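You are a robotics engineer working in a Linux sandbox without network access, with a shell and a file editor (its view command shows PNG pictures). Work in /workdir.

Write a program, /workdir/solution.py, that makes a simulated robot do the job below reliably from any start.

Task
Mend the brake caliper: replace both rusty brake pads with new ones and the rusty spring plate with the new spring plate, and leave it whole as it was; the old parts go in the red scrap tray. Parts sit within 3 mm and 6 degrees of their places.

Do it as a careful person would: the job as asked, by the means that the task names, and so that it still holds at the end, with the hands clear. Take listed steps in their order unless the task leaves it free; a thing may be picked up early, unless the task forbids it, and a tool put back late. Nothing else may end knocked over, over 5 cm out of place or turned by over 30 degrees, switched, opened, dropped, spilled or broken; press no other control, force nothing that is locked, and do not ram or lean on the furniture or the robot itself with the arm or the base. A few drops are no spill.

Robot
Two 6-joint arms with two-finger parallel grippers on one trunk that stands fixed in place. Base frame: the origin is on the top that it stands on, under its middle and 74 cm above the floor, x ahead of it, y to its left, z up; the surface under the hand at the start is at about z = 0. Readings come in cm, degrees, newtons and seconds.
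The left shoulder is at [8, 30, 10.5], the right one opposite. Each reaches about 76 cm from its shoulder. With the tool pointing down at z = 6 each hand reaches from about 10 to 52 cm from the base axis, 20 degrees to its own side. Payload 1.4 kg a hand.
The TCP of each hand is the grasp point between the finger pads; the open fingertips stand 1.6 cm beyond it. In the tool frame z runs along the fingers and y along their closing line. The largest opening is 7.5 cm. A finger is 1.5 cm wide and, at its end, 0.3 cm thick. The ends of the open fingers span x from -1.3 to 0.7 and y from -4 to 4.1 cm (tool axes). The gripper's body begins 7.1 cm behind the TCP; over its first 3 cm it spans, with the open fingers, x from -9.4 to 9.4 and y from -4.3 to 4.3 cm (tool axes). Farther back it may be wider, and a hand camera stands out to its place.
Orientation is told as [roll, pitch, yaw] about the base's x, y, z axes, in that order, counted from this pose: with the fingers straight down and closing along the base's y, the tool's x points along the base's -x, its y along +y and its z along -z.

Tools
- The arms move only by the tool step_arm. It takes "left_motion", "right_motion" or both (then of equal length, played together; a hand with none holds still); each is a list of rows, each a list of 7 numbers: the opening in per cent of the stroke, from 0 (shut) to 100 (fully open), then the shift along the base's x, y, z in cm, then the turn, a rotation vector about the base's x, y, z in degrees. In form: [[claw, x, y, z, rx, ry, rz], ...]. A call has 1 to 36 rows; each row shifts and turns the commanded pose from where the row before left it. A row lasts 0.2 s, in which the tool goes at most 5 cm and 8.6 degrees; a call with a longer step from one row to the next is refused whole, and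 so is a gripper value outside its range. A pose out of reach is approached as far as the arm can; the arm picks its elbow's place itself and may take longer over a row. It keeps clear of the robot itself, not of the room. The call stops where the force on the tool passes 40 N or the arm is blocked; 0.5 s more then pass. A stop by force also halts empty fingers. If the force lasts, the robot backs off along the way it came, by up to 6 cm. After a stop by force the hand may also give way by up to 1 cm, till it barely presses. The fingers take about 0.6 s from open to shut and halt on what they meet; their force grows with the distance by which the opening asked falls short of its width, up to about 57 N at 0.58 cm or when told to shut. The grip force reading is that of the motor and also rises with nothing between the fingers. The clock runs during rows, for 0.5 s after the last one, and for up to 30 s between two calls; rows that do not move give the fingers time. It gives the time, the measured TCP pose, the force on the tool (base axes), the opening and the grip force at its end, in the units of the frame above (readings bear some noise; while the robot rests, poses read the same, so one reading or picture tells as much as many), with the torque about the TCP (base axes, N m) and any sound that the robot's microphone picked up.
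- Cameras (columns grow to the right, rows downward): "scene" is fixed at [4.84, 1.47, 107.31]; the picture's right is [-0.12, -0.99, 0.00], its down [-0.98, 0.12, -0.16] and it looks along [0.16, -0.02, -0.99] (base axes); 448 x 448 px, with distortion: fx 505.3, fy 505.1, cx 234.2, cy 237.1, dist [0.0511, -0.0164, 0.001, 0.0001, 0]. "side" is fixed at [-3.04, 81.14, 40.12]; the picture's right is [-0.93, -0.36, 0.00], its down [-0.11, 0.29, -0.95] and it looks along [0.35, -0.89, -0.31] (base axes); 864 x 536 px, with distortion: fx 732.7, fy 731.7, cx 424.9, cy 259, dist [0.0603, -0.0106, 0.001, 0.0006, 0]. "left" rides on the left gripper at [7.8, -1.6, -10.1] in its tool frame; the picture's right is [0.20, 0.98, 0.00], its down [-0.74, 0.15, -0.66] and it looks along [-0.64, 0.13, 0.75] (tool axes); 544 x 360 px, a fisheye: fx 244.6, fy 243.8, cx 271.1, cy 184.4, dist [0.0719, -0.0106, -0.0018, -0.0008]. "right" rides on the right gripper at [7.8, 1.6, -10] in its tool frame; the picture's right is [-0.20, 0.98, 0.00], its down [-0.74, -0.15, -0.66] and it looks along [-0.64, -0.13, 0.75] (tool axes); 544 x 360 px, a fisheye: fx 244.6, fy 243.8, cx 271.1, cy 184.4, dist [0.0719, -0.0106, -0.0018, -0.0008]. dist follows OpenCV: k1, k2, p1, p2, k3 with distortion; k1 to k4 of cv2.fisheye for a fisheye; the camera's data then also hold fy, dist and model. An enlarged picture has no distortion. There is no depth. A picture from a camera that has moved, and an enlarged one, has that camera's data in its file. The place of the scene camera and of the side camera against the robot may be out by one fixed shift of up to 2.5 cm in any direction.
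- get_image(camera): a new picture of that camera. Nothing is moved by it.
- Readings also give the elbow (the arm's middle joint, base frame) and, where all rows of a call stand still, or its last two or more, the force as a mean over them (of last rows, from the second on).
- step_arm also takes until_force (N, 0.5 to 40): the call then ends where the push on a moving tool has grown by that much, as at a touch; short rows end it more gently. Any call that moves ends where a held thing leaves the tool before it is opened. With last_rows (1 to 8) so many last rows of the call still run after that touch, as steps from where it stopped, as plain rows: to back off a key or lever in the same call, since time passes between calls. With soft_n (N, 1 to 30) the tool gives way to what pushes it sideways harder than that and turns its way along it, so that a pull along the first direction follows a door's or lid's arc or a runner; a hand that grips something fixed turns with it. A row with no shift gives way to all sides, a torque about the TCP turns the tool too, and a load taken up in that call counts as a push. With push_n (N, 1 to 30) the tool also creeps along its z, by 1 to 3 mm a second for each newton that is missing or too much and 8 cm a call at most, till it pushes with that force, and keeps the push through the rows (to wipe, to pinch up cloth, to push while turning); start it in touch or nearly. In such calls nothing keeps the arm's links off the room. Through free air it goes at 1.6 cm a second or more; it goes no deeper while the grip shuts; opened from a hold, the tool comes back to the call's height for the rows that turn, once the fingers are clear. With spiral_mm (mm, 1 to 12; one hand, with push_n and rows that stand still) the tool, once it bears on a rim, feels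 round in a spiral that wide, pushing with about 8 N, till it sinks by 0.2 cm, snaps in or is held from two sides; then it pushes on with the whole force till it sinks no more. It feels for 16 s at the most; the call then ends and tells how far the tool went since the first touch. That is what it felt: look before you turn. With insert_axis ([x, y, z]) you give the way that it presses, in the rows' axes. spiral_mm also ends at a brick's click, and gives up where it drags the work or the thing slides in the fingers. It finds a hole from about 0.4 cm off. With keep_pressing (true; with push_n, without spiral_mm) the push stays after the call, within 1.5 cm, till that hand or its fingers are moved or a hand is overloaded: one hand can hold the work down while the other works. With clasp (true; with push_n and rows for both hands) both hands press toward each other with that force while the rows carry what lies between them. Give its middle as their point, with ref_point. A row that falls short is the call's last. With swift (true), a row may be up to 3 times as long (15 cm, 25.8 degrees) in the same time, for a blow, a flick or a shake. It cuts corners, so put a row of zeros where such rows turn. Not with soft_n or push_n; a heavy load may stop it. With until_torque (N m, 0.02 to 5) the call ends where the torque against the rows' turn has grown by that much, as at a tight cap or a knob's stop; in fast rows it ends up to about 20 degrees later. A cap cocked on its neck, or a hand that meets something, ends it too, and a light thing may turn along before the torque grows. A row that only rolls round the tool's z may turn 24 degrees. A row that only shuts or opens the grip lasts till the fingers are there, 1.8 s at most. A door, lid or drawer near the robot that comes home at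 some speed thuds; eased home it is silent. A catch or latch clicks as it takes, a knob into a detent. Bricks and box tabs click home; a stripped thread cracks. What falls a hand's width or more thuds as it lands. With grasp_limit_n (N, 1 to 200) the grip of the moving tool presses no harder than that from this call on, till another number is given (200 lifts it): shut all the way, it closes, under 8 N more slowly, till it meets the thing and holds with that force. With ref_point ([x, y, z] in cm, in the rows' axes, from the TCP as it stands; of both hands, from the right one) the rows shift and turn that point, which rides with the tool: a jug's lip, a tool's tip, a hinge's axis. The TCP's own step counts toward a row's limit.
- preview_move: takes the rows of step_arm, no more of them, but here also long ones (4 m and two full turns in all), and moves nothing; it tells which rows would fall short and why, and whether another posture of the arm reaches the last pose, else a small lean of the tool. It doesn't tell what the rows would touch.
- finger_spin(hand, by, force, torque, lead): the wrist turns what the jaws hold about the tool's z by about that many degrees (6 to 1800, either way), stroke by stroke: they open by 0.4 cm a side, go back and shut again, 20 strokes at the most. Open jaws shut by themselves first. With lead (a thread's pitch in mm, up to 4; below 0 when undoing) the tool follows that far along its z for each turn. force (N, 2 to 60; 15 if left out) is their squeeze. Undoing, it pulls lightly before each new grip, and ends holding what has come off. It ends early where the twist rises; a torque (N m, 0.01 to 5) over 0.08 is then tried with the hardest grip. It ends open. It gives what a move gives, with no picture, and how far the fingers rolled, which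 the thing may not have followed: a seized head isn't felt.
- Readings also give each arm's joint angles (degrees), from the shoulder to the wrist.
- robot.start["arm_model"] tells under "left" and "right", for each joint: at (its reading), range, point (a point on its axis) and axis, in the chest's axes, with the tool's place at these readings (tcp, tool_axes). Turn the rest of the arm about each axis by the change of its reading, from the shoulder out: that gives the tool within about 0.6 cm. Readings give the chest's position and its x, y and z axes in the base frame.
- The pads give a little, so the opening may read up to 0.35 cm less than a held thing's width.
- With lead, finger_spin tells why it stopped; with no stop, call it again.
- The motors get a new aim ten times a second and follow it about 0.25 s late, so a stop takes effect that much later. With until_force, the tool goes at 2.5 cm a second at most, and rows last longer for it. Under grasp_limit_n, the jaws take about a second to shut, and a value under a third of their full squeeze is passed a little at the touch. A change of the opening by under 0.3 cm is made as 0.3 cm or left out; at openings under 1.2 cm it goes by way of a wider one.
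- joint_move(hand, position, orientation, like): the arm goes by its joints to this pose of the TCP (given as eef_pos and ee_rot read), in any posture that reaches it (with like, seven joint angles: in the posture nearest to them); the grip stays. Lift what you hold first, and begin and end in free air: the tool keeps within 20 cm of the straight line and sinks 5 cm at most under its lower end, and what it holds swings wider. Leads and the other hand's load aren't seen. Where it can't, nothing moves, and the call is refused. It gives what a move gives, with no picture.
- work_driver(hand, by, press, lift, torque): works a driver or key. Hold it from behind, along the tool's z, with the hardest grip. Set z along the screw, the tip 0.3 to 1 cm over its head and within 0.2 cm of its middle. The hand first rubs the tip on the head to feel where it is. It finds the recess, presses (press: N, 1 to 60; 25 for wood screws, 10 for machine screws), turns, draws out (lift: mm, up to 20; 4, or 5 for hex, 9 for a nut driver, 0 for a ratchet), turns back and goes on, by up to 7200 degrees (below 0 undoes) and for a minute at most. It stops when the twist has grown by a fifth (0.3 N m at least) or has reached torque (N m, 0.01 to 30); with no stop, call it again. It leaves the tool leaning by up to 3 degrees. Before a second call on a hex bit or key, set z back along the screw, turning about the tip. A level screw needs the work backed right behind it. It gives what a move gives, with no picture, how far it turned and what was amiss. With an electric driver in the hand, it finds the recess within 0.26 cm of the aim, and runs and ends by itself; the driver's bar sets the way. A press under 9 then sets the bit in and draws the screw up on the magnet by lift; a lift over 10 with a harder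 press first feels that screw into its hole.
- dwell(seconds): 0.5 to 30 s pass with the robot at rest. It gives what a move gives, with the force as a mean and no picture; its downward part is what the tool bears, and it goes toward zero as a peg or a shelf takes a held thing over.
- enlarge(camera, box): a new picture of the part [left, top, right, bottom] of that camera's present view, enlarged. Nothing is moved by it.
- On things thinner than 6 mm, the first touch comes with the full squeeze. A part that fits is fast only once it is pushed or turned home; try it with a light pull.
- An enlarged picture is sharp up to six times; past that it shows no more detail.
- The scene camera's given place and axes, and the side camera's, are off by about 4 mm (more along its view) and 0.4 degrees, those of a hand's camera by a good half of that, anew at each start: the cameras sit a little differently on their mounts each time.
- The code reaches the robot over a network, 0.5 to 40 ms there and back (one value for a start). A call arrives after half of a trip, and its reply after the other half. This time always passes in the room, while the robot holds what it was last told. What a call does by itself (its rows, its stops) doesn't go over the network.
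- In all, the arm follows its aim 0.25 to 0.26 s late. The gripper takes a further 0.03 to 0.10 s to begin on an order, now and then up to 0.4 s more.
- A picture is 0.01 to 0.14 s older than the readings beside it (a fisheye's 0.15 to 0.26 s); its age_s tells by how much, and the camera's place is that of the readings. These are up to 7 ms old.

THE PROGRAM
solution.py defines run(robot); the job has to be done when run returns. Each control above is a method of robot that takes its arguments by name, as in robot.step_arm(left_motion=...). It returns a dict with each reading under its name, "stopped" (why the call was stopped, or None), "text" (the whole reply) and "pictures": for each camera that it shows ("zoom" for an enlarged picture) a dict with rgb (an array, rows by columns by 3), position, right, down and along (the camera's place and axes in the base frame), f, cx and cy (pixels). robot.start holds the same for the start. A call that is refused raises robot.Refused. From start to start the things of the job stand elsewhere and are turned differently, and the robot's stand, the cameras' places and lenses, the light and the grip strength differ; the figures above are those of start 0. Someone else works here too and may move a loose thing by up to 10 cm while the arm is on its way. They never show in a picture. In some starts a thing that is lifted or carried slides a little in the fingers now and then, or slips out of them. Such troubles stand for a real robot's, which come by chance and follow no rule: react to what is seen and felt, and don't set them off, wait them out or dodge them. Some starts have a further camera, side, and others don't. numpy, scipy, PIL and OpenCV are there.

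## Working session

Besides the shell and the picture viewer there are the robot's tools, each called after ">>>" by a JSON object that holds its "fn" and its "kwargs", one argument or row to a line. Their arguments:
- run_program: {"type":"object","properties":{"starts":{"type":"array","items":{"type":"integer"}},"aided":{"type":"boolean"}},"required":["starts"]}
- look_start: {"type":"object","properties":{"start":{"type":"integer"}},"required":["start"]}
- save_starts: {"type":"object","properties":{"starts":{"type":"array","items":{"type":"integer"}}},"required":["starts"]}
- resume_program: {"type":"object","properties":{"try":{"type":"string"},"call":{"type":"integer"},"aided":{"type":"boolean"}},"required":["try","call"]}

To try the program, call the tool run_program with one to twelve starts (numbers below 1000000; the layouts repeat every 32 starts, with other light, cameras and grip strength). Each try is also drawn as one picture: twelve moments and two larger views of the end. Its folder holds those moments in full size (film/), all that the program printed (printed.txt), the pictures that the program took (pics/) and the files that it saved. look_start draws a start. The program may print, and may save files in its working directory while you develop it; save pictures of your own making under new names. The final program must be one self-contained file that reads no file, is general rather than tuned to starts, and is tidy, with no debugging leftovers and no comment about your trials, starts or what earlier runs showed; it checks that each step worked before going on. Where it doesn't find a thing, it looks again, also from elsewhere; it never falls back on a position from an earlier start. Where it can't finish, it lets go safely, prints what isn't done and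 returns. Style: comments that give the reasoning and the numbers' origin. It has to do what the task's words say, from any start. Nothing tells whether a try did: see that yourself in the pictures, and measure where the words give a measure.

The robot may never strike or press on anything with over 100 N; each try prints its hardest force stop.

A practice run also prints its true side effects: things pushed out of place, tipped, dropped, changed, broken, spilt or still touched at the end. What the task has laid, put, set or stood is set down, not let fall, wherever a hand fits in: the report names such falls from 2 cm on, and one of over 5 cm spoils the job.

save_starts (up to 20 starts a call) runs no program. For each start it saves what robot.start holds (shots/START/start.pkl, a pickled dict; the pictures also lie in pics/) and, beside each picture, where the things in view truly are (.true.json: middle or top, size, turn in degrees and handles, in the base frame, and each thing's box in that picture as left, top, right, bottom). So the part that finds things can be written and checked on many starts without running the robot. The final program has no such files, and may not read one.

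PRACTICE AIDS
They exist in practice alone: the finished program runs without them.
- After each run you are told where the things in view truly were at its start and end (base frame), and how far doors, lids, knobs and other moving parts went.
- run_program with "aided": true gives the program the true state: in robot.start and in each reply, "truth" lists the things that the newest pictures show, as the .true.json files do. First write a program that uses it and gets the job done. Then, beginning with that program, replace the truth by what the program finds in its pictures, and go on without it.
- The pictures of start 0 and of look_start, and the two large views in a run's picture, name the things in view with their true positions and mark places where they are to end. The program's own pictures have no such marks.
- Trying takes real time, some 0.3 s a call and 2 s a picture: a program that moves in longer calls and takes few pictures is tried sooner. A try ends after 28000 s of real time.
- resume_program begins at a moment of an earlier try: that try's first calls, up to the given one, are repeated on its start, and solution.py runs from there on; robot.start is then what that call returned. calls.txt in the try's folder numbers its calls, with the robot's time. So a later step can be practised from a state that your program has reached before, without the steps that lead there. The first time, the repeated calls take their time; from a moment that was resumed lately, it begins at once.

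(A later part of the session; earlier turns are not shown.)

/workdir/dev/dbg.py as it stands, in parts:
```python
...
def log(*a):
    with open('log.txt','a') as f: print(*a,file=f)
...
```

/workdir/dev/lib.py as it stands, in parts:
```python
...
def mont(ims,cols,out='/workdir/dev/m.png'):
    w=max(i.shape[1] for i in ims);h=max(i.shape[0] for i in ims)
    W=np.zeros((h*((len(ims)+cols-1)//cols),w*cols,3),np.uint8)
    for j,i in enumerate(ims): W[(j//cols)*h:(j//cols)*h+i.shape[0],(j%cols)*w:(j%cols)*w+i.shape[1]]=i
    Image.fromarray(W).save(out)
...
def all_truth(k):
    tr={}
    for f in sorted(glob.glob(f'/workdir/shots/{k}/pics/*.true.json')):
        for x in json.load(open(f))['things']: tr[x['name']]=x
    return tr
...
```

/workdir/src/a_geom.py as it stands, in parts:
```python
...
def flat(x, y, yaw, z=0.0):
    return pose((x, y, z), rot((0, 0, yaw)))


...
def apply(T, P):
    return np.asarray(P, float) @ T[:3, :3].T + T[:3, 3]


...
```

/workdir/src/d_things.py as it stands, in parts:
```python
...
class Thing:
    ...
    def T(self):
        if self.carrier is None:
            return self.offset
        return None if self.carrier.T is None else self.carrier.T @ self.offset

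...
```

```bash
cd /workdir && cat dev/dbg.py dev/state.py dev/mk.sh dev/lib.py dev/t12.py dev/mock.py; ls runs; ls dev
```

```text
# ---- development only: overlays of all fits, and a log
import os, pickle, time, sys, traceback
from PIL import Image
np.set_printoptions(precision=2,suppress=True,linewidth=200)
DBG=dict(n=0,calls=0,job=None,f=None,who=('','',0),pics=True,t0=time.time())
_NAMES={id(globals()[n]):n for n in 'CALIPER HOLDER TRAY PIN OLD_PAD NEW_PAD OLD_SPRING NEW_SPRING PALM'.split()}
_NAMES.update({id(FINGERS[0]):'FINGERS[0]',id(FINGERS[1]):'FINGERS[1]'})
def log(*a):
    with open('log.txt','a') as f: print(*a,file=f)
def overlay(pic,shape,T,others=(),name='',img=None,col=(0,255,0)):
    e=Edges(pic,shape,inv(pic.T)@T,[(s,inv(pic.T)@M) for s,M in others],1200)
    im=pic.rgb.copy() if img is None else img
    for u in e.uv: im[int(round(u[1])),int(round(u[0]))]=col
    return im
def packpic(pic):
    p=dict(pic.__dict__); p['_features']={}; p['rgb']=cv2.imencode('.jpg',pic.rgb,[1,97])[1]; return p
def savefit(pic,shape,f,others,guess=None,tag='f',name=None,**kw):
    DBG['n']+=1; name=name or _NAMES.get(id(shape),"x"); n=f'{tag}{DBG["n"]:03d}_{name}'
    im=overlay(pic,shape,f.T,others) if f else pic.rgb.copy()
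    if f: cv2.putText(im,f'{n} {f.score:.2f} {f.count}',(4,14),0,.5,(255,0,255),1)
    Image.fromarray(im).save(n+'.jpg',quality=85)
    pickle.dump(dict(pic=packpic(pic),shape=name,T=f and f.T,guess=guess,others=[(_NAMES.get(id(s)),M) for s,M in others],**kw),open(n+'.pkl','wb'))
    return n
_fit=Eyes.fit
def fit(self,pic,thing,slack,prior,guess=None):
    f=_fit(self,pic,thing,slack,prior,guess); g=thing.T if guess is None else guess
    if pic is DBG.get('lastfit') and f.score<=DBG['best']+.005: return f
    DBG['lastfit'],DBG['best']=pic,f.score
    n=savefit(pic,thing.shape,f,self.around(thing),g,slack=slack,prior=prior,tool=self.arm.T,width=self.arm.width)
    log(' ',n,sys._getframe(1).f_code.co_name,'%.2f'%f.score,f.count,gap(np.eye(4),inv(g)@f.T)); return f
Eyes.fit=fit
_sweep=sweep
def sweep(pic,shape,rests,turns,spot,others,slack,prior):
    t=time.time(); f=_sweep(pic,shape,rests,turns,spot,others,slack,prior); L=sys._getframe(1).f_locals
    n=savefit(pic,shape,f,others,tag='f',name=_NAMES[id(L['thing'].shape)],spot=spot,slack=slack,prior=prior)
    log(' ',n,'SWEEP',getattr(L['camera'],'name','hand'),np.array(spot),*(('%.2f'%f.score,f.count,f.T[:3,3],'yaw %.0f tilt %.0f'%(yaw_of(f.T),tilt_of(f.T))) if f else ()),'%.1fs'%(time.time()-t)); return f
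_TopView=TopView.__init__
def _tv(self,pic,height,known):
    _TopView(self,pic,height,known)
    if pic is not DBG.get('last'):
        DBG['last']=pic; n=savefit(pic,None,None,known,name='view'); log(' ',n)
TopView.__init__=_tv
_bn=TopView.bareness
def _bareness(self,size):
    r=_bn(self,size); L=sys._getframe(1).f_locals
    if 'fit' in L: log('     bareness %.2f'%r[cell_of(L['thing'].middle())])
    return r
TopView.bareness=_bareness
_take=Arm.take
def take(self,reply):
    _take(self,reply)
    if reply is self.robot.start: return
    for l in reply.get('text','').split('\n'):
        k=l.split(':')[0]
        if not (k.startswith(('left_','right_','left joints','right joints','clock','chest','picture')) or not l.strip()) and 'camera' not in l: log('   >>',l[:260])
Arm.take=take
_play=Arm.play
def play(self,path,rest=0,effort=np.zeros(6)):
    k=1+(sys._getframe(1).f_code.co_name=='sail'); who,who2,F=sys._getframe(k).f_code.co_name,sys._getframe(k+1).f_code.co_name,sys._getframe(k).f_locals.get('force')
    try: _play(self,path,rest,effort)
    finally:
        j=DBG['job']
        if j is not None and self is j.arm and j.caliper.T is not None:
            C=j.caliper.T; R=C[:3,:3]; d=gap(self.real.forward(path[-1]),self.T); ex=''
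            if who=='bear': ex='F %.1f'%norm(F)
            p=apply(inv(C),(self.T@j.plan.grip if j.plan.held else self.T)[:3,3])
            log('   ',who2[:9].ljust(9),who[:6].ljust(6),'H' if j.plan.held else 'T',p,'e',d[:3]@R,np.round(d[3:]@R,1),'f',np.round(self.force@R),'w',self.width,ex,'#%d'%DBG['calls'])
Arm.play=play
_learn=Arm.learn
def learn(self,pic,fit,m):
    ok=_learn(self,pic,fit,m)
    if not ok: log('  REJECTED')
    return ok
Arm.learn=learn
def _trouble(self,*a):
    Exception.__init__(self,*a); m='TROUBLE %s @%s #%d'%(a[0],','.join(x.name for x in traceback.extract_stack()[-5:-1]),DBG['calls']); log(m); print(m)
Trouble.__init__=_trouble
def _wrap(name):
    f=getattr(Job,name)
    def g(self,*a,**k):
        if name=='calibrate': DBG['job']=self
        log('=====',name,*[getattr(x,'name','') for x in a],'#%d'%DBG['calls'],'%.0fs'%(time.time()-DBG['t0']))
        r=f(self,*a,**k)
        if name in('seek','calibrate','relocate'): log('  ->',[(t.name,t.T[:3,3].round(1).tolist(),round(yaw_of(t.T))) for t in (a or [self.caliper]) if t.T is not None],[s.shift[:3,3].round(1).tolist() for s in self.stands])
        return r
    setattr(Job,name,g)
for _n in 'calibrate seek remove_pin scrap fit_pad fit_spring fit_pin withdraw relocate set_down pick stand_back'.split(): _wrap(_n)
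class _Counted:
    def __init__(s,r): s.r=r; s.start=r.start; s.Refused=r.Refused
    def __getattr__(s,n):
        f=getattr(s.r,n)
        def g(**k): DBG['calls']+=1; return f(**k)
        return g
_run=run
def run(robot): DBG['t0']=time.time(); _run(_Counted(robot))
_persist=Job.persist
def persist(self,step,part,*a):
    try: dump_state(self,'state_%03d.pkl'%DBG['calls'])
    except Exception as e: log('no state',repr(e))
    return _persist(self,step,part,*a)
Job.persist=persist

# ---- development only: the job's state as a file
import pickle, types
class _P(pickle.Pickler):
    def persistent_id(s,o):
        if type(o).__name__ in('_Counted','Mock'): return 'robot'
        if isinstance(o,Shape):
            for n in 'CALIPER HOLDER TRAY PIN OLD_PAD NEW_PAD OLD_SPRING NEW_SPRING PALM FOOT POLE'.split():
                if globals()[n] is o: return n
        if isinstance(o,type) and globals().get(o.__name__) is o: return o.__name__
    def reducer_override(s,o):
        if isinstance(o,Picture) and o.rgb is not None:
            c=copy.copy(o); c.rgb=None; c._features={}; return c.__reduce_ex__(2)
        return NotImplemented
def dump_state(job,f): _P(open(f,'wb'),2).dump(job)
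def load_state(f,robot=None):
    u=pickle.Unpickler(open(f,'rb')); u.persistent_load=lambda n: robot if n=='robot' else globals()[n]; return u.load()
#!/bin/bash
cd /workdir; cat "$@" > solution.py; python3 -m py_compile solution.py
import glob,pickle,sys,time,json,os
from PIL import Image
for _f in sorted(glob.glob('/workdir/src/*.py')): exec(compile(open(_f).read(),_f,'exec'))
np.set_printoptions(precision=2,suppress=True,linewidth=170)
def draw(pic,shape,T,others=(),scale=1,img=None,count=2500,col=(0,255,0)):
    e=Edges(pic,shape,T,others,count)
    im=cv2.resize(pic.rgb,None,fx=scale,fy=scale,interpolation=cv2.INTER_CUBIC) if img is None else img
    for u in (e.uv+.5)*scale-.5: im[int(round(u[1])),int(round(u[0]))]=col
    return im
def mont(ims,cols,out='/workdir/dev/m.png'):
    w=max(i.shape[1] for i in ims);h=max(i.shape[0] for i in ims)
    W=np.zeros((h*((len(ims)+cols-1)//cols),w*cols,3),np.uint8)
    for j,i in enumerate(ims): W[(j//cols)*h:(j//cols)*h+i.shape[0],(j%cols)*w:(j%cols)*w+i.shape[1]]=i
    Image.fromarray(W).save(out)
def true_pose(truth,name,k=0):
    t=[x for x in truth if x['name']==name][k]
    return flat(t['centre'][0],t['centre'][1],t['yaw'])
def all_truth(k):
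    tr={}
    for f in sorted(glob.glob(f'/workdir/shots/{k}/pics/*.true.json')):
        for x in json.load(open(f))['things']: tr[x['name']]=x
    return tr
DBG=dict(calls=0); log=lambda *a:None
def loadfit(f):
    d=pickle.load(open(f,'rb')); p=Picture.__new__(Picture); p.__dict__=d['pic']
    if p.rgb.ndim<3: p.rgb=cv2.imdecode(p.rgb,1)
    d['pic']=p; d['shape']=eval(d['shape']); d['others']=[(eval(n),M) for n,M in d['others'] if n]; return d
def loadview(f):
    d=pickle.load(open(f,'rb')); p=Picture.__new__(Picture); p.__dict__=d['pic']; p.rgb=cv2.imdecode(p.rgb,1); return p,[(eval(n),M) for n,M in d['others'] if n]
exec(open('/workdir/dev/lib.py').read())
b=Bench()
def go(files,thing,spot,r):
    t=time.time(); looks=[Clues(*loadview(f),np.array(spot)) for f in files]; t1=time.time()
    H=hunt(looks,thing,lambda p:np.linalg.norm(p[:,:2]-spot[:2],axis=1)<r); print('%.0fs %.0fs'%(t1-t,time.time()-t1))
    for T,s in H[:4]: print(apply(T,thing.shape.middle),rvec(T),'%.3f'%s)
    ims=[]
    for l in looks:
        ms=sorted(set(thing.shape.material)); e=np.zeros_like(l.pic.rgb)
        e[...,1]=np.clip(l.says[ms[-1]],0,1)*255; e[...,2]=np.clip(l.says[ms[0]],0,1)*255; e[...,0]=np.clip(-l.says[ms[-1]],0,1)*70
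        ims+=[draw(l.pic,thing.shape,inv(l.pic.T)@H[0][0],[(s,inv(l.pic.T)@M) for s,M in l.known]),e]
    return ims
if __name__=='__main__':
    ims=go(['runs/026_start158/f0%d_view.pkl'%k for k in(67,71,73)],b.pads[0],(33.6,10.6,0),25)
    ims+=go(['runs/026_start158/f0%d_view.pkl'%k for k in(67,71,73)][:0]+['runs/025_start124/f029_PIN.pkl','runs/025_start124/f024_PIN.pkl'],b.pins[0],(28.7,-3.7,0),25)
    mont([cv2.resize(i,None,fx=.7,fy=.7) for i in ims],6)
exec(open('/workdir/dev/lib.py').read())
import traceback
from scipy.spatial.transform import Rotation
class Mock:
    class Refused(Exception): pass
    def __init__(s,k):
        s.start=pickle.load(open(f'/workdir/shots/{k}/start.pkl','rb')); s.T={h:read_pose(s.start,h) for h in('left','right')}; s.w=7.5; s.path=[]; s.rows=0; s.calls=0; s.thick=None; s.ch={h:Chain(s.start,h) for h in s.T}; s.q={h:s.ch[h].home for h in s.T}
    def reply(s):
        r=dict(stopped=None,text='')
        for h,T in s.T.items(): r.update({h+'_eef_pos':T[:3,3],h+'_ee_rot':Rotation.from_matrix(T[:3,:3]@DOWN).as_euler('xyz',degrees=True),h+'_finger_gap':s.w,h+'_ft_force':[0,0,0],h+'_joint angles':np.insert(s.q[h],2,0)})
        return r
    def step_arm(s,**k):
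        s.calls+=1
        for h in s.T:
            for r in k.get(h+'_motion',[]): s.T[h]=nudge(s.T[h],np.array(r[1:])); s.w=max(r[0]*.075,s.thick or 0); s.path.append((h,s.T[h],M['step'])); s.rows+=1; s.q[h]=s.ch[h].solve(s.T[h],s.q[h])[0]
        return s.reply()
LAG=LAG*0; YIELD=YIELD*0; FLEX=FLEX*0
M=dict(step='begin')
def _drive(self,R,point,way,length,force): self.glide(pose(way*max(length-.5,0))@self.T); return 4,10
Arm.drive=_drive; Arm.bend=lambda s,q,e:np.zeros(6); Arm.bear=lambda *a:None
for n in('sight_caliper','sight','sight_held','sight_lodged'): setattr(Job,n,lambda *a:True)
_co=Job.close_on
def co(s,t,g,w): s.arm.robot.thick=g.thickness-.1; _co(s,t,g,w)
Job.close_on=co
def box(x):
    a,b,c=x['size']
    if x['name']=='leaflet': return Shape(placed(plate(GREY,(-21,21),[(-9.7,0),(9.7,0),(9.7,26.5)]),np.eye(4))),flat(*x['centre'][:2],x['yaw'])
    return Shape(block(GREY,(-a/2,a/2),(-b/2,b/2),(0,c))),flat(*x['centre'][:2],x['yaw'])
def seek(s,*things,least=1):
    tr=list(M['tr'].values()); C=true_pose(tr,'rusty spring plate')
    for t in things: t.put({'caliper':C,'tray':C@move(31.5,3.5)}[t.name] if t.name in('caliper','tray') else M.get(t.name,true_pose(tr,t.name)@turn(z=180*int(os.environ.get('TW',0)))))
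    P=np.c_[GRID.reshape(-1,2),np.full(GRID.size//2,.2)]; d=np.full(len(P),9.)
    for sh,T in list(M['ob'].values())+[(t.shape,t.T) for t in s.things if t.T is not None]+s.plan.fixed: d=np.minimum(d,sh.distance(apply(inv(T),P)))
    s.bare=(d>1).reshape(GRID.shape[:2])
    if least>1:
        for l in LOOKOUTS[:least]: s.plan.go(s.lookout(*l))
Job.seek=seek
def calibrate(s):
    M['job']=s
    for view in [(18, 0, 22, 0), (15, -50, 25, 15), (13, -95, 28, 0), (13, -40, 45, -15), (13, 40, 45, 15),(13, 95, 28, 0), (13, 50, 25, -20), (11, 0, 15, 0), (12, 0, 25, 30), (12, 0, 25, -30)]:
        T=s.plan.vantage(apply(s.caliper.T,(0,0,5)),*view)
        if T is not None: s.plan.go(T)
    s.park()
Job.calibrate=calibrate
def persist(s,step,part):
    M['step']=n=step.__name__; t1=time.time()
    try: step(part)
    except Trouble as e:
        M['out'].append(f'{n}:{e} @'+','.join(f'{x.name}:{x.lineno}' for x in traceback.extract_tb(e.__traceback__)[1:4])); s.plan.held=None; part.put(None); s.arm.travel([s.plan.raised(s.arm.q,20)],5)
    if n=='scrap' and part.T is not None: M['out'].append('%s'%np.round(part.offset[:2,3]).astype(int).tolist())
    if time.time()-t1>12: M['out'].append(f'{n} slow {time.time()-t1:.0f}')
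Job.persist=persist
_sd=Job.set_down
def sd(s,place):
    if s.plan.held.shape is not PIN: M['out'].append('regrasp '+s.plan.held.name)
    else: M['out'].append('pin%s'%np.round(place[:2,3]).astype(int).tolist())
    _sd(s,place)
Job.set_down=sd
def mock(k):
    r=Mock(k); tr=M['tr']=all_truth(k); t0=time.time(); out=M['out']=[]; M['step']='begin'
    ob=M['ob']={n:box(tr[n]) for n in ['leaflet','caliper cleaner aerosol','pad paste tub','caliper brush'] if n in tr}
    import io
    with contextlib.redirect_stdout(io.StringIO()) as o: run(r)
    if 'mended' not in o.getvalue(): out.append(o.getvalue()[:60])
    q={}; ch={h:Chain(r.start,h) for h in r.T}
    for h,T,n in r.path:
        q[h]=ch[h].solve(T,q.get(h))[0]; Tt,jt,ax=ch[h].walk(q[h]); P=np.vstack([apply(T,np.vstack([PALM_POINTS,*FINGER_POINTS])),jt[3:5]]); rad=np.r_[np.zeros(len(P)-2),4.5,4.5]
        for on,o in ob.items():
            d=distance(P,rad,[o],3)
            if d<3: out.append(f'{n} near {on[:11]} {d:.1f}')
    seen={}
    for o in out: key=o.rsplit(' ',1)[0] if 'near' in o else o; seen[key]=min(seen.get(key,o),o,key=lambda v:float(v.rsplit(' ',1)[1]) if 'near' in v else 0)
    print(k,'%.0fs'%(time.time()-t0),r.calls,r.rows,list(seen.values()),flush=True)
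if __name__=='__main__':
    for k in map(int,sys.argv[1:]): mock(k)
003_start0
004_start5
005_start5
006_start15
006_start24
006_start28
006_start29
006_start30
006_start5
007_start14
007_start20
007_start5
008_start29
009_start5
010_start1
010_start2
010_start7
011_start5
012_start5
013_start5
014_start5
015_start5
016_start5
016_start9
017_start5
017_start9
018_start5
018_start9
019_start20
019_start5
019_start9
020_start5
020_start9
021_start5
021_start9
022_start5
022_start9
023_start37
023_start41
024_start64
024_start67
024_start73
024_start80
025_start100
025_start102
025_start104
025_start106
025_start111
025_start113
025_start115
025_start118
025_start124
025_start96
025_start97
025_start98
026_start129
026_start131
026_start136
026_start138
026_start140
026_start142
026_start145
026_start148
026_start150
026_start152
026_start155
026_start158
aid.py
aided_ok.py
cam.py
cams.py
dbg.py
feas.py
fit0.py
fit1.pkl
fit1.py
fit2.pkl
fit2.py
fit3.py
fit4.py
fit5.py
fit6.py
fit7.py
kin.py
lib.py
logger.py
m.png
mk.sh
mock.py
model0.py
mont.py
old
pick.py
plot.py
scenes0.png
scenes1.png
state.py
sub.py
t1.py
t10.py
t11.py
t12.py
t2.py
t3.py
t4.py
t5.py
t6.py
t7.py
t8.py
t9.py
truths.py
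unaided_025.py
x1.py
x2.py
x3.py
x4.py
x5.py
x_X.py
x_base.py
x_cal.py
x_pin.py
x_play.py
x_steps.py
```

```bash
cd /workdir && python3 - <<'E'
import glob,re
for f in sorted(glob.glob('runs/02[3-6]*/log.txt')):
    L=open(f).read().split('\n'); out=[]
    for i,l in enumerate(L):
        m=re.match(r'\s+(f\d+_\w+) sight_held (\S+) (\d+) \[(.*)\]',l)
        if m and not (i+1<len(L) and 'sight_held' in L[i+1]):
            v=[float(x) for x in m[4].split()]
            if float(m[2])<.4 or max(map(abs,v[:3]))>.45 or max(map(abs,v[3:]))>6: out.append('%s %s %s'%(m[1],m[2],v))
    if out: print(f.split('/')[1],*out,sep='\n   ')
E
grep -n -B6 -A14 "left the tool" runs/026_start158/log.txt | cut -c1-200 | head -50
```

```text
023_start37
   f042_PIN 0.15 [0.28, 0.01, 0.29, -0.0, 4.88, -0.02]
023_start41
   f030_PIN 0.18 [0.29, -0.01, 0.22, 0.0, -1.42, -0.05]
   f040_PIN 0.18 [0.36, -0.02, 0.67, 0.0, 8.64, 0.07]
   f067_NEW_PAD 0.16 [-0.04, 0.16, 0.45, 3.89, 0.05, 0.02]
024_start67
   f040_PIN 0.52 [0.29, -0.07, -0.34, 0.01, -7.59, 0.12]
   f043_PIN 0.69 [-0.03, -0.0, 0.12, -0.0, 6.99, 0.06]
   f060_NEW_PAD 0.40 [-0.02, -1.04, 0.1, -8.55, -0.08, 0.12]
024_start73
   f033_PIN 0.72 [0.26, -0.02, -0.17, -0.01, 7.06, 0.19]
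   f039_OLD_SPRING 0.57 [0.88, 0.01, -0.42, 0.05, -15.19, -0.17]
   f051_NEW_PAD 0.47 [0.03, -2.02, 0.24, -16.13, -0.17, -0.05]
   f063_NEW_PAD 0.47 [0.05, -0.62, -0.01, -5.75, -0.29, -0.22]
024_start80
   f035_PIN 0.56 [0.06, -0.03, -0.3, -0.01, -6.65, 0.13]
   f052_OLD_PAD 0.49 [-0.04, -1.15, 0.1, -8.62, 0.02, 0.25]
025_start100
   f025_PIN 0.46 [0.3, -0.03, 0.22, 0.01, 11.79, 0.27]
   f030_PIN 0.60 [-0.04, 0.04, -0.35, -0.0, -8.07, -0.28]
   f046_NEW_PAD 0.36 [0.03, -0.03, 0.0, -0.01, -0.19, 0.0]
   f054_NEW_PAD 0.48 [-0.03, 2.07, 0.22, 16.0, 0.09, -0.01]
   f058_NEW_PAD 0.39 [0.0, -0.0, 0.02, -0.75, 0.02, -0.04]
   f063_NEW_SPRING 0.47 [0.37, 0.02, -0.0, -0.15, -7.44, 0.16]
025_start104
   f024_PIN 0.59 [-0.21, -0.01, 0.15, 0.0, 9.6, 0.12]
   f029_PIN 0.50 [0.11, -0.03, 0.63, 0.0, 12.28, 0.17]
025_start106
   f025_PIN 0.60 [0.1, 0.0, -0.42, -0.0, -9.24, 0.03]
025_start111
   f025_PIN 0.69 [0.09, 0.02, 0.18, -0.01, 12.12, -0.21]
025_start113
   f035_PIN 0.56 [0.08, 0.01, 0.18, 0.0, 8.04, 0.05]
   f038_PIN 0.58 [0.08, 0.0, 0.19, 0.01, 7.75, 0.04]
025_start115
   f039_OLD_PAD 0.54 [-0.02, 0.94, 0.08, 7.93, -0.08, -0.03]
   f051_NEW_PAD 0.55 [-0.04, -1.85, 0.31, -15.42, 0.09, -0.12]
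025_start124
   f033_PIN 0.39 [0.08, -0.01, -0.22, 0.02, -7.84, 0.11]
   f042_OLD_PAD 0.53 [0.01, -0.88, 0.02, -6.93, -0.05, -0.09]
025_start96
   f032_PIN 0.57 [-0.04, -0.03, -0.35, 0.01, -9.99, 0.09]
   f056_NEW_PAD 0.52 [-0.02, 1.08, 0.15, 8.28, 0.0, -0.13]
025_start97
   f046_PIN 0.54 [-0.01, -0.02, -0.31, 0.0, -8.61, 0.13]
025_start98
   f032_PIN 0.62 [-0.05, -0.03, -0.32, 0.0, -10.69, 0.2]
026_start131
   f028_PIN 0.53 [-0.0, 0.01, -0.39, 0.0, -8.51, -0.19]
   f049_NEW_PAD 0.50 [-0.0, 1.98, 0.06, 15.23, 0.01, -0.17]
026_start136
   f046_OLD_PAD 0.55 [-0.01, -1.9, 0.24, -14.96, -0.1, 0.05]
   f051_NEW_PAD 0.50 [-0.0, -0.71, 0.05, -6.47, -0.19, -0.09]
026_start138
   f030_PIN 0.46 [0.02, 0.03, -0.38, 0.01, -8.45, -0.15]
   f032_PIN 0.50 [0.26, 0.03, -0.35, 0.02, -7.86, 0.01]
   f062_NEW_SPRING 0.54 [0.84, 0.01, 0.29, -0.23, -15.75, 0.17]
026_start140
   f033_PIN 0.67 [0.07, 0.01, -0.34, -0.0, -9.67, -0.05]
   f059_NEW_SPRING 0.52 [0.41, 0.02, 0.03, -0.04, -7.61, 0.02]
026_start145
   f030_PIN 0.54 [0.22, -0.01, -0.34, -0.01, -8.03, 0.02]
   f035_PIN 0.60 [-0.07, -0.0, -0.25, 0.0, -8.03, -0.05]
   f049_OLD_PAD 0.46 [0.04, -1.86, 0.22, -15.09, -0.24, -0.06]
026_start148
   f031_PIN 0.53 [-0.07, -0.02, -0.15, -0.0, -7.51, 0.07]
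   f034_PIN 0.59 [0.24, 0.0, 0.18, -0.0, 7.44, 0.06]
   f036_PIN 0.55 [-0.3, -0.01, -0.24, -0.0, -7.92, -0.07]
   f040_OLD_SPRING 0.36 [0.14, -0.0, -0.01, -0.04, 0.99, -0.04]
   f045_OLD_PAD 0.51 [0.02, -0.92, 0.1, -7.43, -0.09, 0.11]
   f050_OLD_PAD 0.40 [0.02, -0.87, 0.03, -6.89, -0.17, 0.05]
   f055_NEW_PAD 0.43 [0.01, 0.82, 0.15, 6.96, 0.08, 0.03]
   f060_NEW_PAD 0.43 [0.02, -0.59, 0.11, -6.15, -0.26, -0.03]
   f068_NEW_PAD 0.40 [-0.03, 1.0, 0.21, 7.52, 0.07, 0.04]
026_start150
   f029_PIN 0.51 [0.18, 0.02, -0.43, 0.0, -8.09, -0.03]
   f059_NEW_SPRING 0.55 [-0.36, 0.05, 0.03, 0.12, 8.12, -0.04]
026_start152
   f028_PIN 0.62 [-0.25, -0.03, -0.33, 0.0, -6.18, 0.11]
   f042_OLD_PAD 0.59 [-0.04, 0.94, -0.47, 7.28, 0.01, -0.2]
   f048_OLD_PAD 0.63 [0.06, 0.94, -0.4, 7.11, -0.27, -0.12]
026_start155
   f029_PIN 0.56 [-0.28, -0.03, -0.24, -0.01, -6.97, 0.15]
   f038_OLD_SPRING 0.04 [0.58, 0.01, 0.28, -0.01, -2.59, 0.03]
026_start158
   f037_PIN 0.57 [-0.13, -0.03, -0.28, -0.0, -6.99, 0.15]
   f043_PIN 0.59 [-0.1, 0.0, -0.39, 0.0, -8.28, -0.01]
220-    close_on  push   T [-21.99   8.43   8.57] e [-0.06 -0.17  0.09] [-0.2  0.   0.1] f [-1.  0.  3.] w 2.42  #244
221-    pick      rise   H [-22.18   9.26   1.07] e [-0.04  0.07 -0.05] [-0.1  0.   0.1] f [ 1.  1. -6.] w 0.48  #246
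222-    pick      rise   H [-22.27   9.15   1.83] e [-0.12 -0.02 -0.04] [-0.2  0.   0.2] f [ 0.  1. -7.] w 0.47  #247
223-    pick      rise   H [-22.16   9.22   2.55] e [-0.02  0.01 -0.08] [ 0.1 -0.   0.1] f [ 0.  0. -8.] w 0.47  #248
224-    pick      rise   H [-22.19   9.23   3.25] e [-0.05  0.02 -0.13] [ 0.1 -0.   0.1] f [ 0.  1. -6.] w 0.47  #249
225-   >> heard: thud
226:   >> stopped in row 17 (left hand): the held thing left the tool; the commanded pose is now the measured one
227:TROUBLE the move was stopped: stopped in row 17 (left hand): the held thing left the tool; the commanded pose is now the measured one @sail,play,play,send #250
228-    go        travel H [-4.44  2.27 13.47] e [-2.53  2.33  3.28] [-0.4 -0.5 -0.1] f [ 2. -0.  1.] w 0.0  #250
229-===== withdraw #250 548s
230-    withdraw  glide  H [-4.32  2.5  13.52] e [0.06 0.18 0.04] [ 0.4 -0.4 -0.1] f [1. 1. 1.] w 0.0  #251
231-    let_go    glide  T [-4.09  2.21 26.9 ] e [0.04 0.12 0.05] [ 0.3 -0.2 -0.1] f [-1. -2. -4.] w 1.79  #253
232-===== relocate new pad #253 550s
233-    go        travel T [-9.09 -5.33 14.74] e [-0.02 -0.09 -0.08] [-0.3 -0.  -0.6] f [1. 2. 3.] w 1.79  #254
234-  f059_NEW_PAD sight 0.18 47 [-0.3  -0.23  0.01  0.01 -0.02 -2.86]
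235-  f060_NEW_PAD sight_lodged 0.19 135 [-0.02 -0.02 -0.29 -0.98 -0.25 -0.19]
236-  f061_NEW_PAD SWEEP hand [33.6  10.57] 0.11 294 [43.41 16.14  0.03] yaw 155 tilt 90 6.7s
237-===== seek new pad #258 564s
238-    go        travel T [-40.55 -11.67  27.91] e [-0.02 -0.07 -0.09] [ 0.  -0.1  0.4] f [ 2. -1. -6.] w 1.79  #259
239-  f062_view
240-  f063_view
241-  f064_NEW_PAD SWEEP side [28.5 26. ] 0.15 262 [36.91 14.44  1.58] yaw -53 tilt 90 5.1s
```

```bash
cd /workdir && python3 - <<'E'
exec(open('/workdir/dev/lib.py').read())
ims=[]
for k in (0,1,2,3,4,5,6,7,8,9,10,11,12,13,14,15):
    im=np.full((330,330,3),255,np.uint8); tr=all_truth(k)
    f=lambda p:(int(165-2.5*p[1]),int(250-2.5*p[0]))
    for n,x in tr.items():
        a,b,c=x['size']; T=flat(*x['centre'][:2],x['yaw'])
        P=apply(T,[(-a/2,-b/2,0),(a/2,-b/2,0),(a/2,b/2,0),(-a/2,b/2,0)])
        col=(200,0,0) if 'tray' in n else (0,0,255) if 'new' in n or 'holder' in n else (200,150,0) if n in('caliper','brake caliper') or 'rusty' in n or 'pin' in n else (0,0,0)
        cv2.polylines(im,[np.array([f(p) for p in P])],True,col,1)
        if col==(0,0,0): cv2.putText(im,'%s%.0f'%(n.split()[-1][:3],c),f(T[:3,3]),0,.35,col,1)
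    for y in(-30,30): cv2.circle(im,f((8,y)),10,(0,150,0),1)
    cv2.putText(im,str(k),(3,14),0,.5,(0,0,0),1); im[0]=im[:,0]=0; ims.append(im)
mont(ims,4)
E
```

```text
Traceback (most recent call last):
  File "<stdin>", line 7, in <module>
ValueError: not enough values to unpack (expected 3, got 2)
```

View /workdir/dev/m.png

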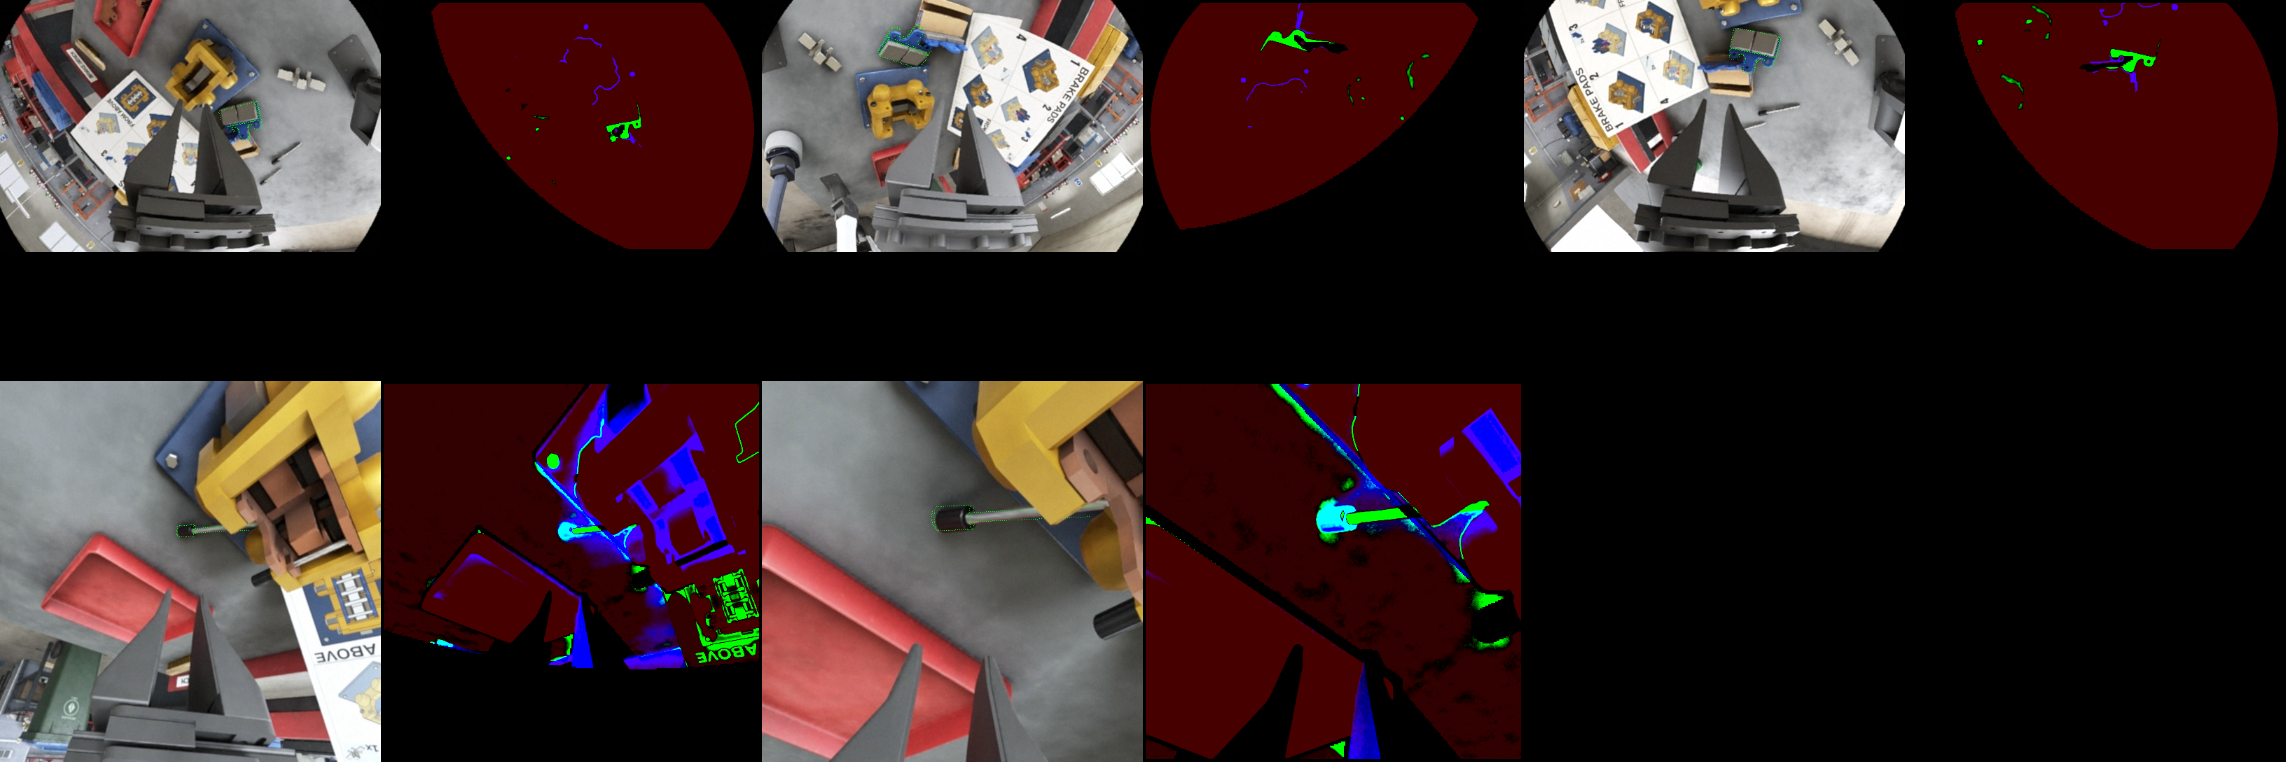

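```bash
cd /workdir && python3 - <<'E'
exec(open('/workdir/dev/lib.py').read())
for n,x in all_truth(30).items(): print(n,{k:v for k,v in x.items() if k not in('name','box')})
ims=[]
for k in (0,1,2,3,4,5,6,7,8,9,10,11,12,13,14,30):
    im=np.full((330,330,3),255,np.uint8); tr=all_truth(k)
    f=lambda p:(int(165-2.5*p[1]),int(250-2.5*p[0]))
    for n,x in tr.items():
        if 'centre' not in x: continue
        a,b,c=(list(x['size'])+[0])[:3]; T=flat(*x['centre'][:2],x.get('yaw',0))
        P=apply(T,[(-a/2,-b/2,0),(a/2,-b/2,0),(a/2,b/2,0),(-a/2,b/2,0)])
        col=(200,0,0) if 'tray' in n else (0,0,255) if 'new' in n or 'holder' in n else (200,150,0) if n in('caliper','brake caliper') or 'rusty' in n or 'pin' in n else (0,0,0)
        cv2.polylines(im,[np.array([f(p) for p in P])],True,col,1)
        if col==(0,0,0): cv2.putText(im,'%s%.0f'%(n.split()[-1][:3],c),f(T[:3,3]),0,.35,col,1)
    for y in(-30,30): cv2.circle(im,f((8,y)),10,(0,150,0),1)
    cv2.putText(im,str(k),(3,14),0,.5,(0,0,0),1); im[0]=im[:,0]=0; ims.append(im)
mont(ims,4)
E
```

```text
new blue brake pad {'centre': [40.5, 28.4, 4.8], 'size': [1.5, 10.0, 8.8], 'yaw': 88.0, 'tilt': 0, 'foot_top_z': [0.4, 9.2]}
new spring plate {'centre': [16.5, 21.5, 1.7], 'size': [3.9, 9.8, 3.4], 'yaw': -143.0, 'tilt': 0, 'foot_top_z': [0.0, 3.4]}
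pad pin {'centre': [35.3, 6.1, 8.4], 'size': [1.3, 1.3, 10.7], 'yaw': -90.0, 'tilt': 90, 'foot_top_z': [7.8, 9.1]}
rusty brake pad {'centre': [31.5, 8.8, 7.2], 'size': [1.5, 10.0, 8.8], 'yaw': 90.0, 'tilt': 0, 'foot_top_z': [2.8, 11.6]}
rusty spring plate {'centre': [31.5, 7.0, 8.9], 'size': [3.9, 9.8, 3.4], 'yaw': -90.0, 'tilt': 0, 'foot_top_z': [7.2, 10.6]}
red scrap tray inside {'top': [35.0, -24.5, 0.4], 'size': [20.4, 22.4], 'yaw': -90.0}
pad holder {'centre': [40.4, 25.6, 1.2], 'size': [10.0, 11.2, 2.4], 'yaw': -92.0, 'tilt': 0, 'foot_top_z': [0.0, 2.4]}
red scrap tray {'centre': [35.0, -24.5, 1.8], 'size': [22.0, 24.0, 3.5], 'yaw': -90.0, 'tilt': 0, 'foot_top_z': [0.0, 3.5]}
caliper brush {'centre': [62.9, -35.5, 1.9], 'size': [23.0, 2.8, 3.8], 'yaw': -81.0, 'tilt': 0, 'foot_top_z': [0.0, 3.8]}
leaflet {'centre': [60.3, 9.3, 13.3], 'size': [42.0, 19.3, 26.5], 'yaw': -86.0, 'tilt': 0, 'foot_top_z': [0.0, 26.5]}
pad paste tub {'centre': [66.0, 49.0, 2.8], 'size': [8.2, 8.2, 5.5], 'yaw': -102.0, 'tilt': 0, 'foot_top_z': [0.0, 5.5]}
caliper cleaner aerosol {'centre': [67.0, 62.0, 10.0], 'size': [5.8, 5.8, 20.0], 'yaw': -82.0, 'tilt': 0, 'foot_top_z': [0.0, 20.0]}Traceback (most recent call last):
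  File "<stdin>", line 9, in <module>
KeyError: 'size'
```

View /workdir/dev/m.png

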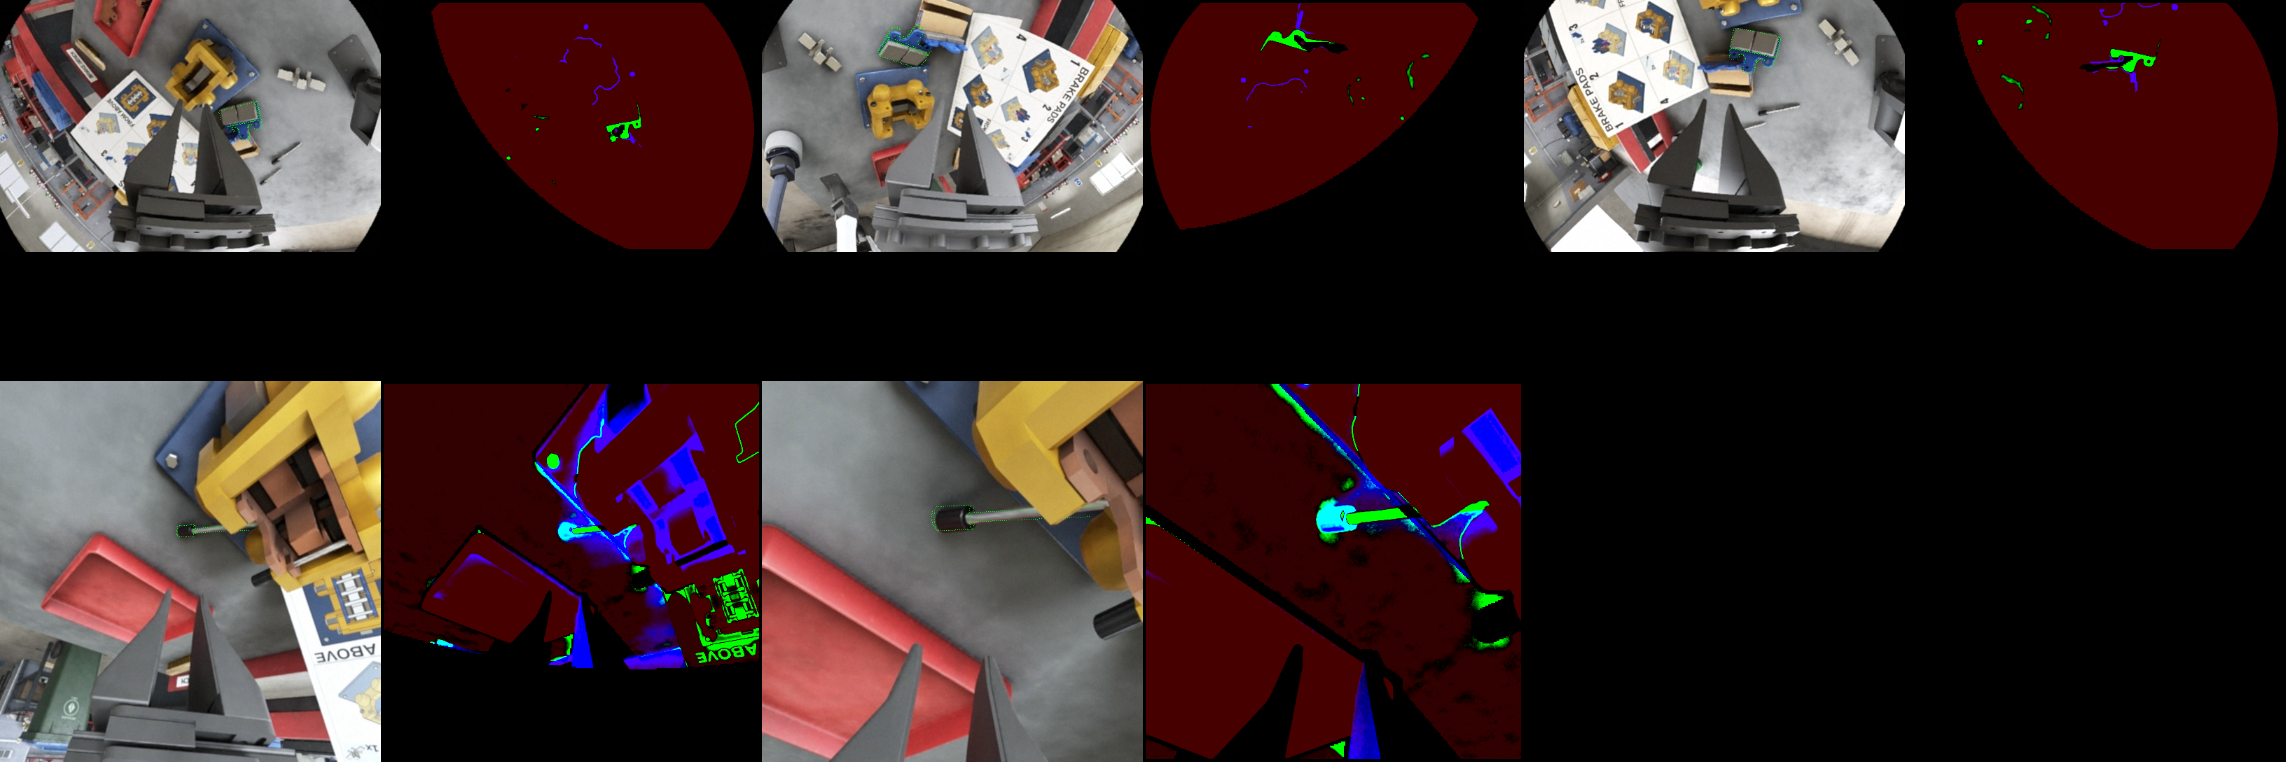

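```bash
cd /workdir && python3 - <<'E'
exec(open('/workdir/dev/lib.py').read())
ims=[]
for k in (0,1,2,3,4,5,6,7,8,9,10,11,12,13,14,30):
    im=np.full((330,330,3),255,np.uint8); tr=all_truth(k)
    f=lambda p:(int(165-2.5*p[1]),int(250-2.5*p[0]))
    for n,x in tr.items():
        if 'centre' not in x or 'size' not in x: continue
        a,b,c=(list(x['size'])+[0])[:3]; T=flat(*x['centre'][:2],x.get('yaw',0))
        P=apply(T,[(-a/2,-b/2,0),(a/2,-b/2,0),(a/2,b/2,0),(-a/2,b/2,0)])
        col=(200,0,0) if 'tray' in n else (0,0,255) if 'new' in n or 'holder' in n else (200,150,0) if n in('caliper','brake caliper') or 'rusty' in n or 'pin' in n else (0,0,0)
        cv2.polylines(im,[np.array([f(p) for p in P])],True,col,1)
        if col==(0,0,0): cv2.putText(im,'%s%.0f'%(n.split()[-1][:3],c),f(T[:3,3]),0,.35,col,1)
    for y in(-30,30): cv2.circle(im,f((8,y)),10,(0,150,0),1)
    cv2.putText(im,str(k),(3,14),0,.5,(0,0,0),1); im[0]=im[:,0]=0; ims.append(im)
mont(ims,4); print('ok')
E
```

```text
ok
```

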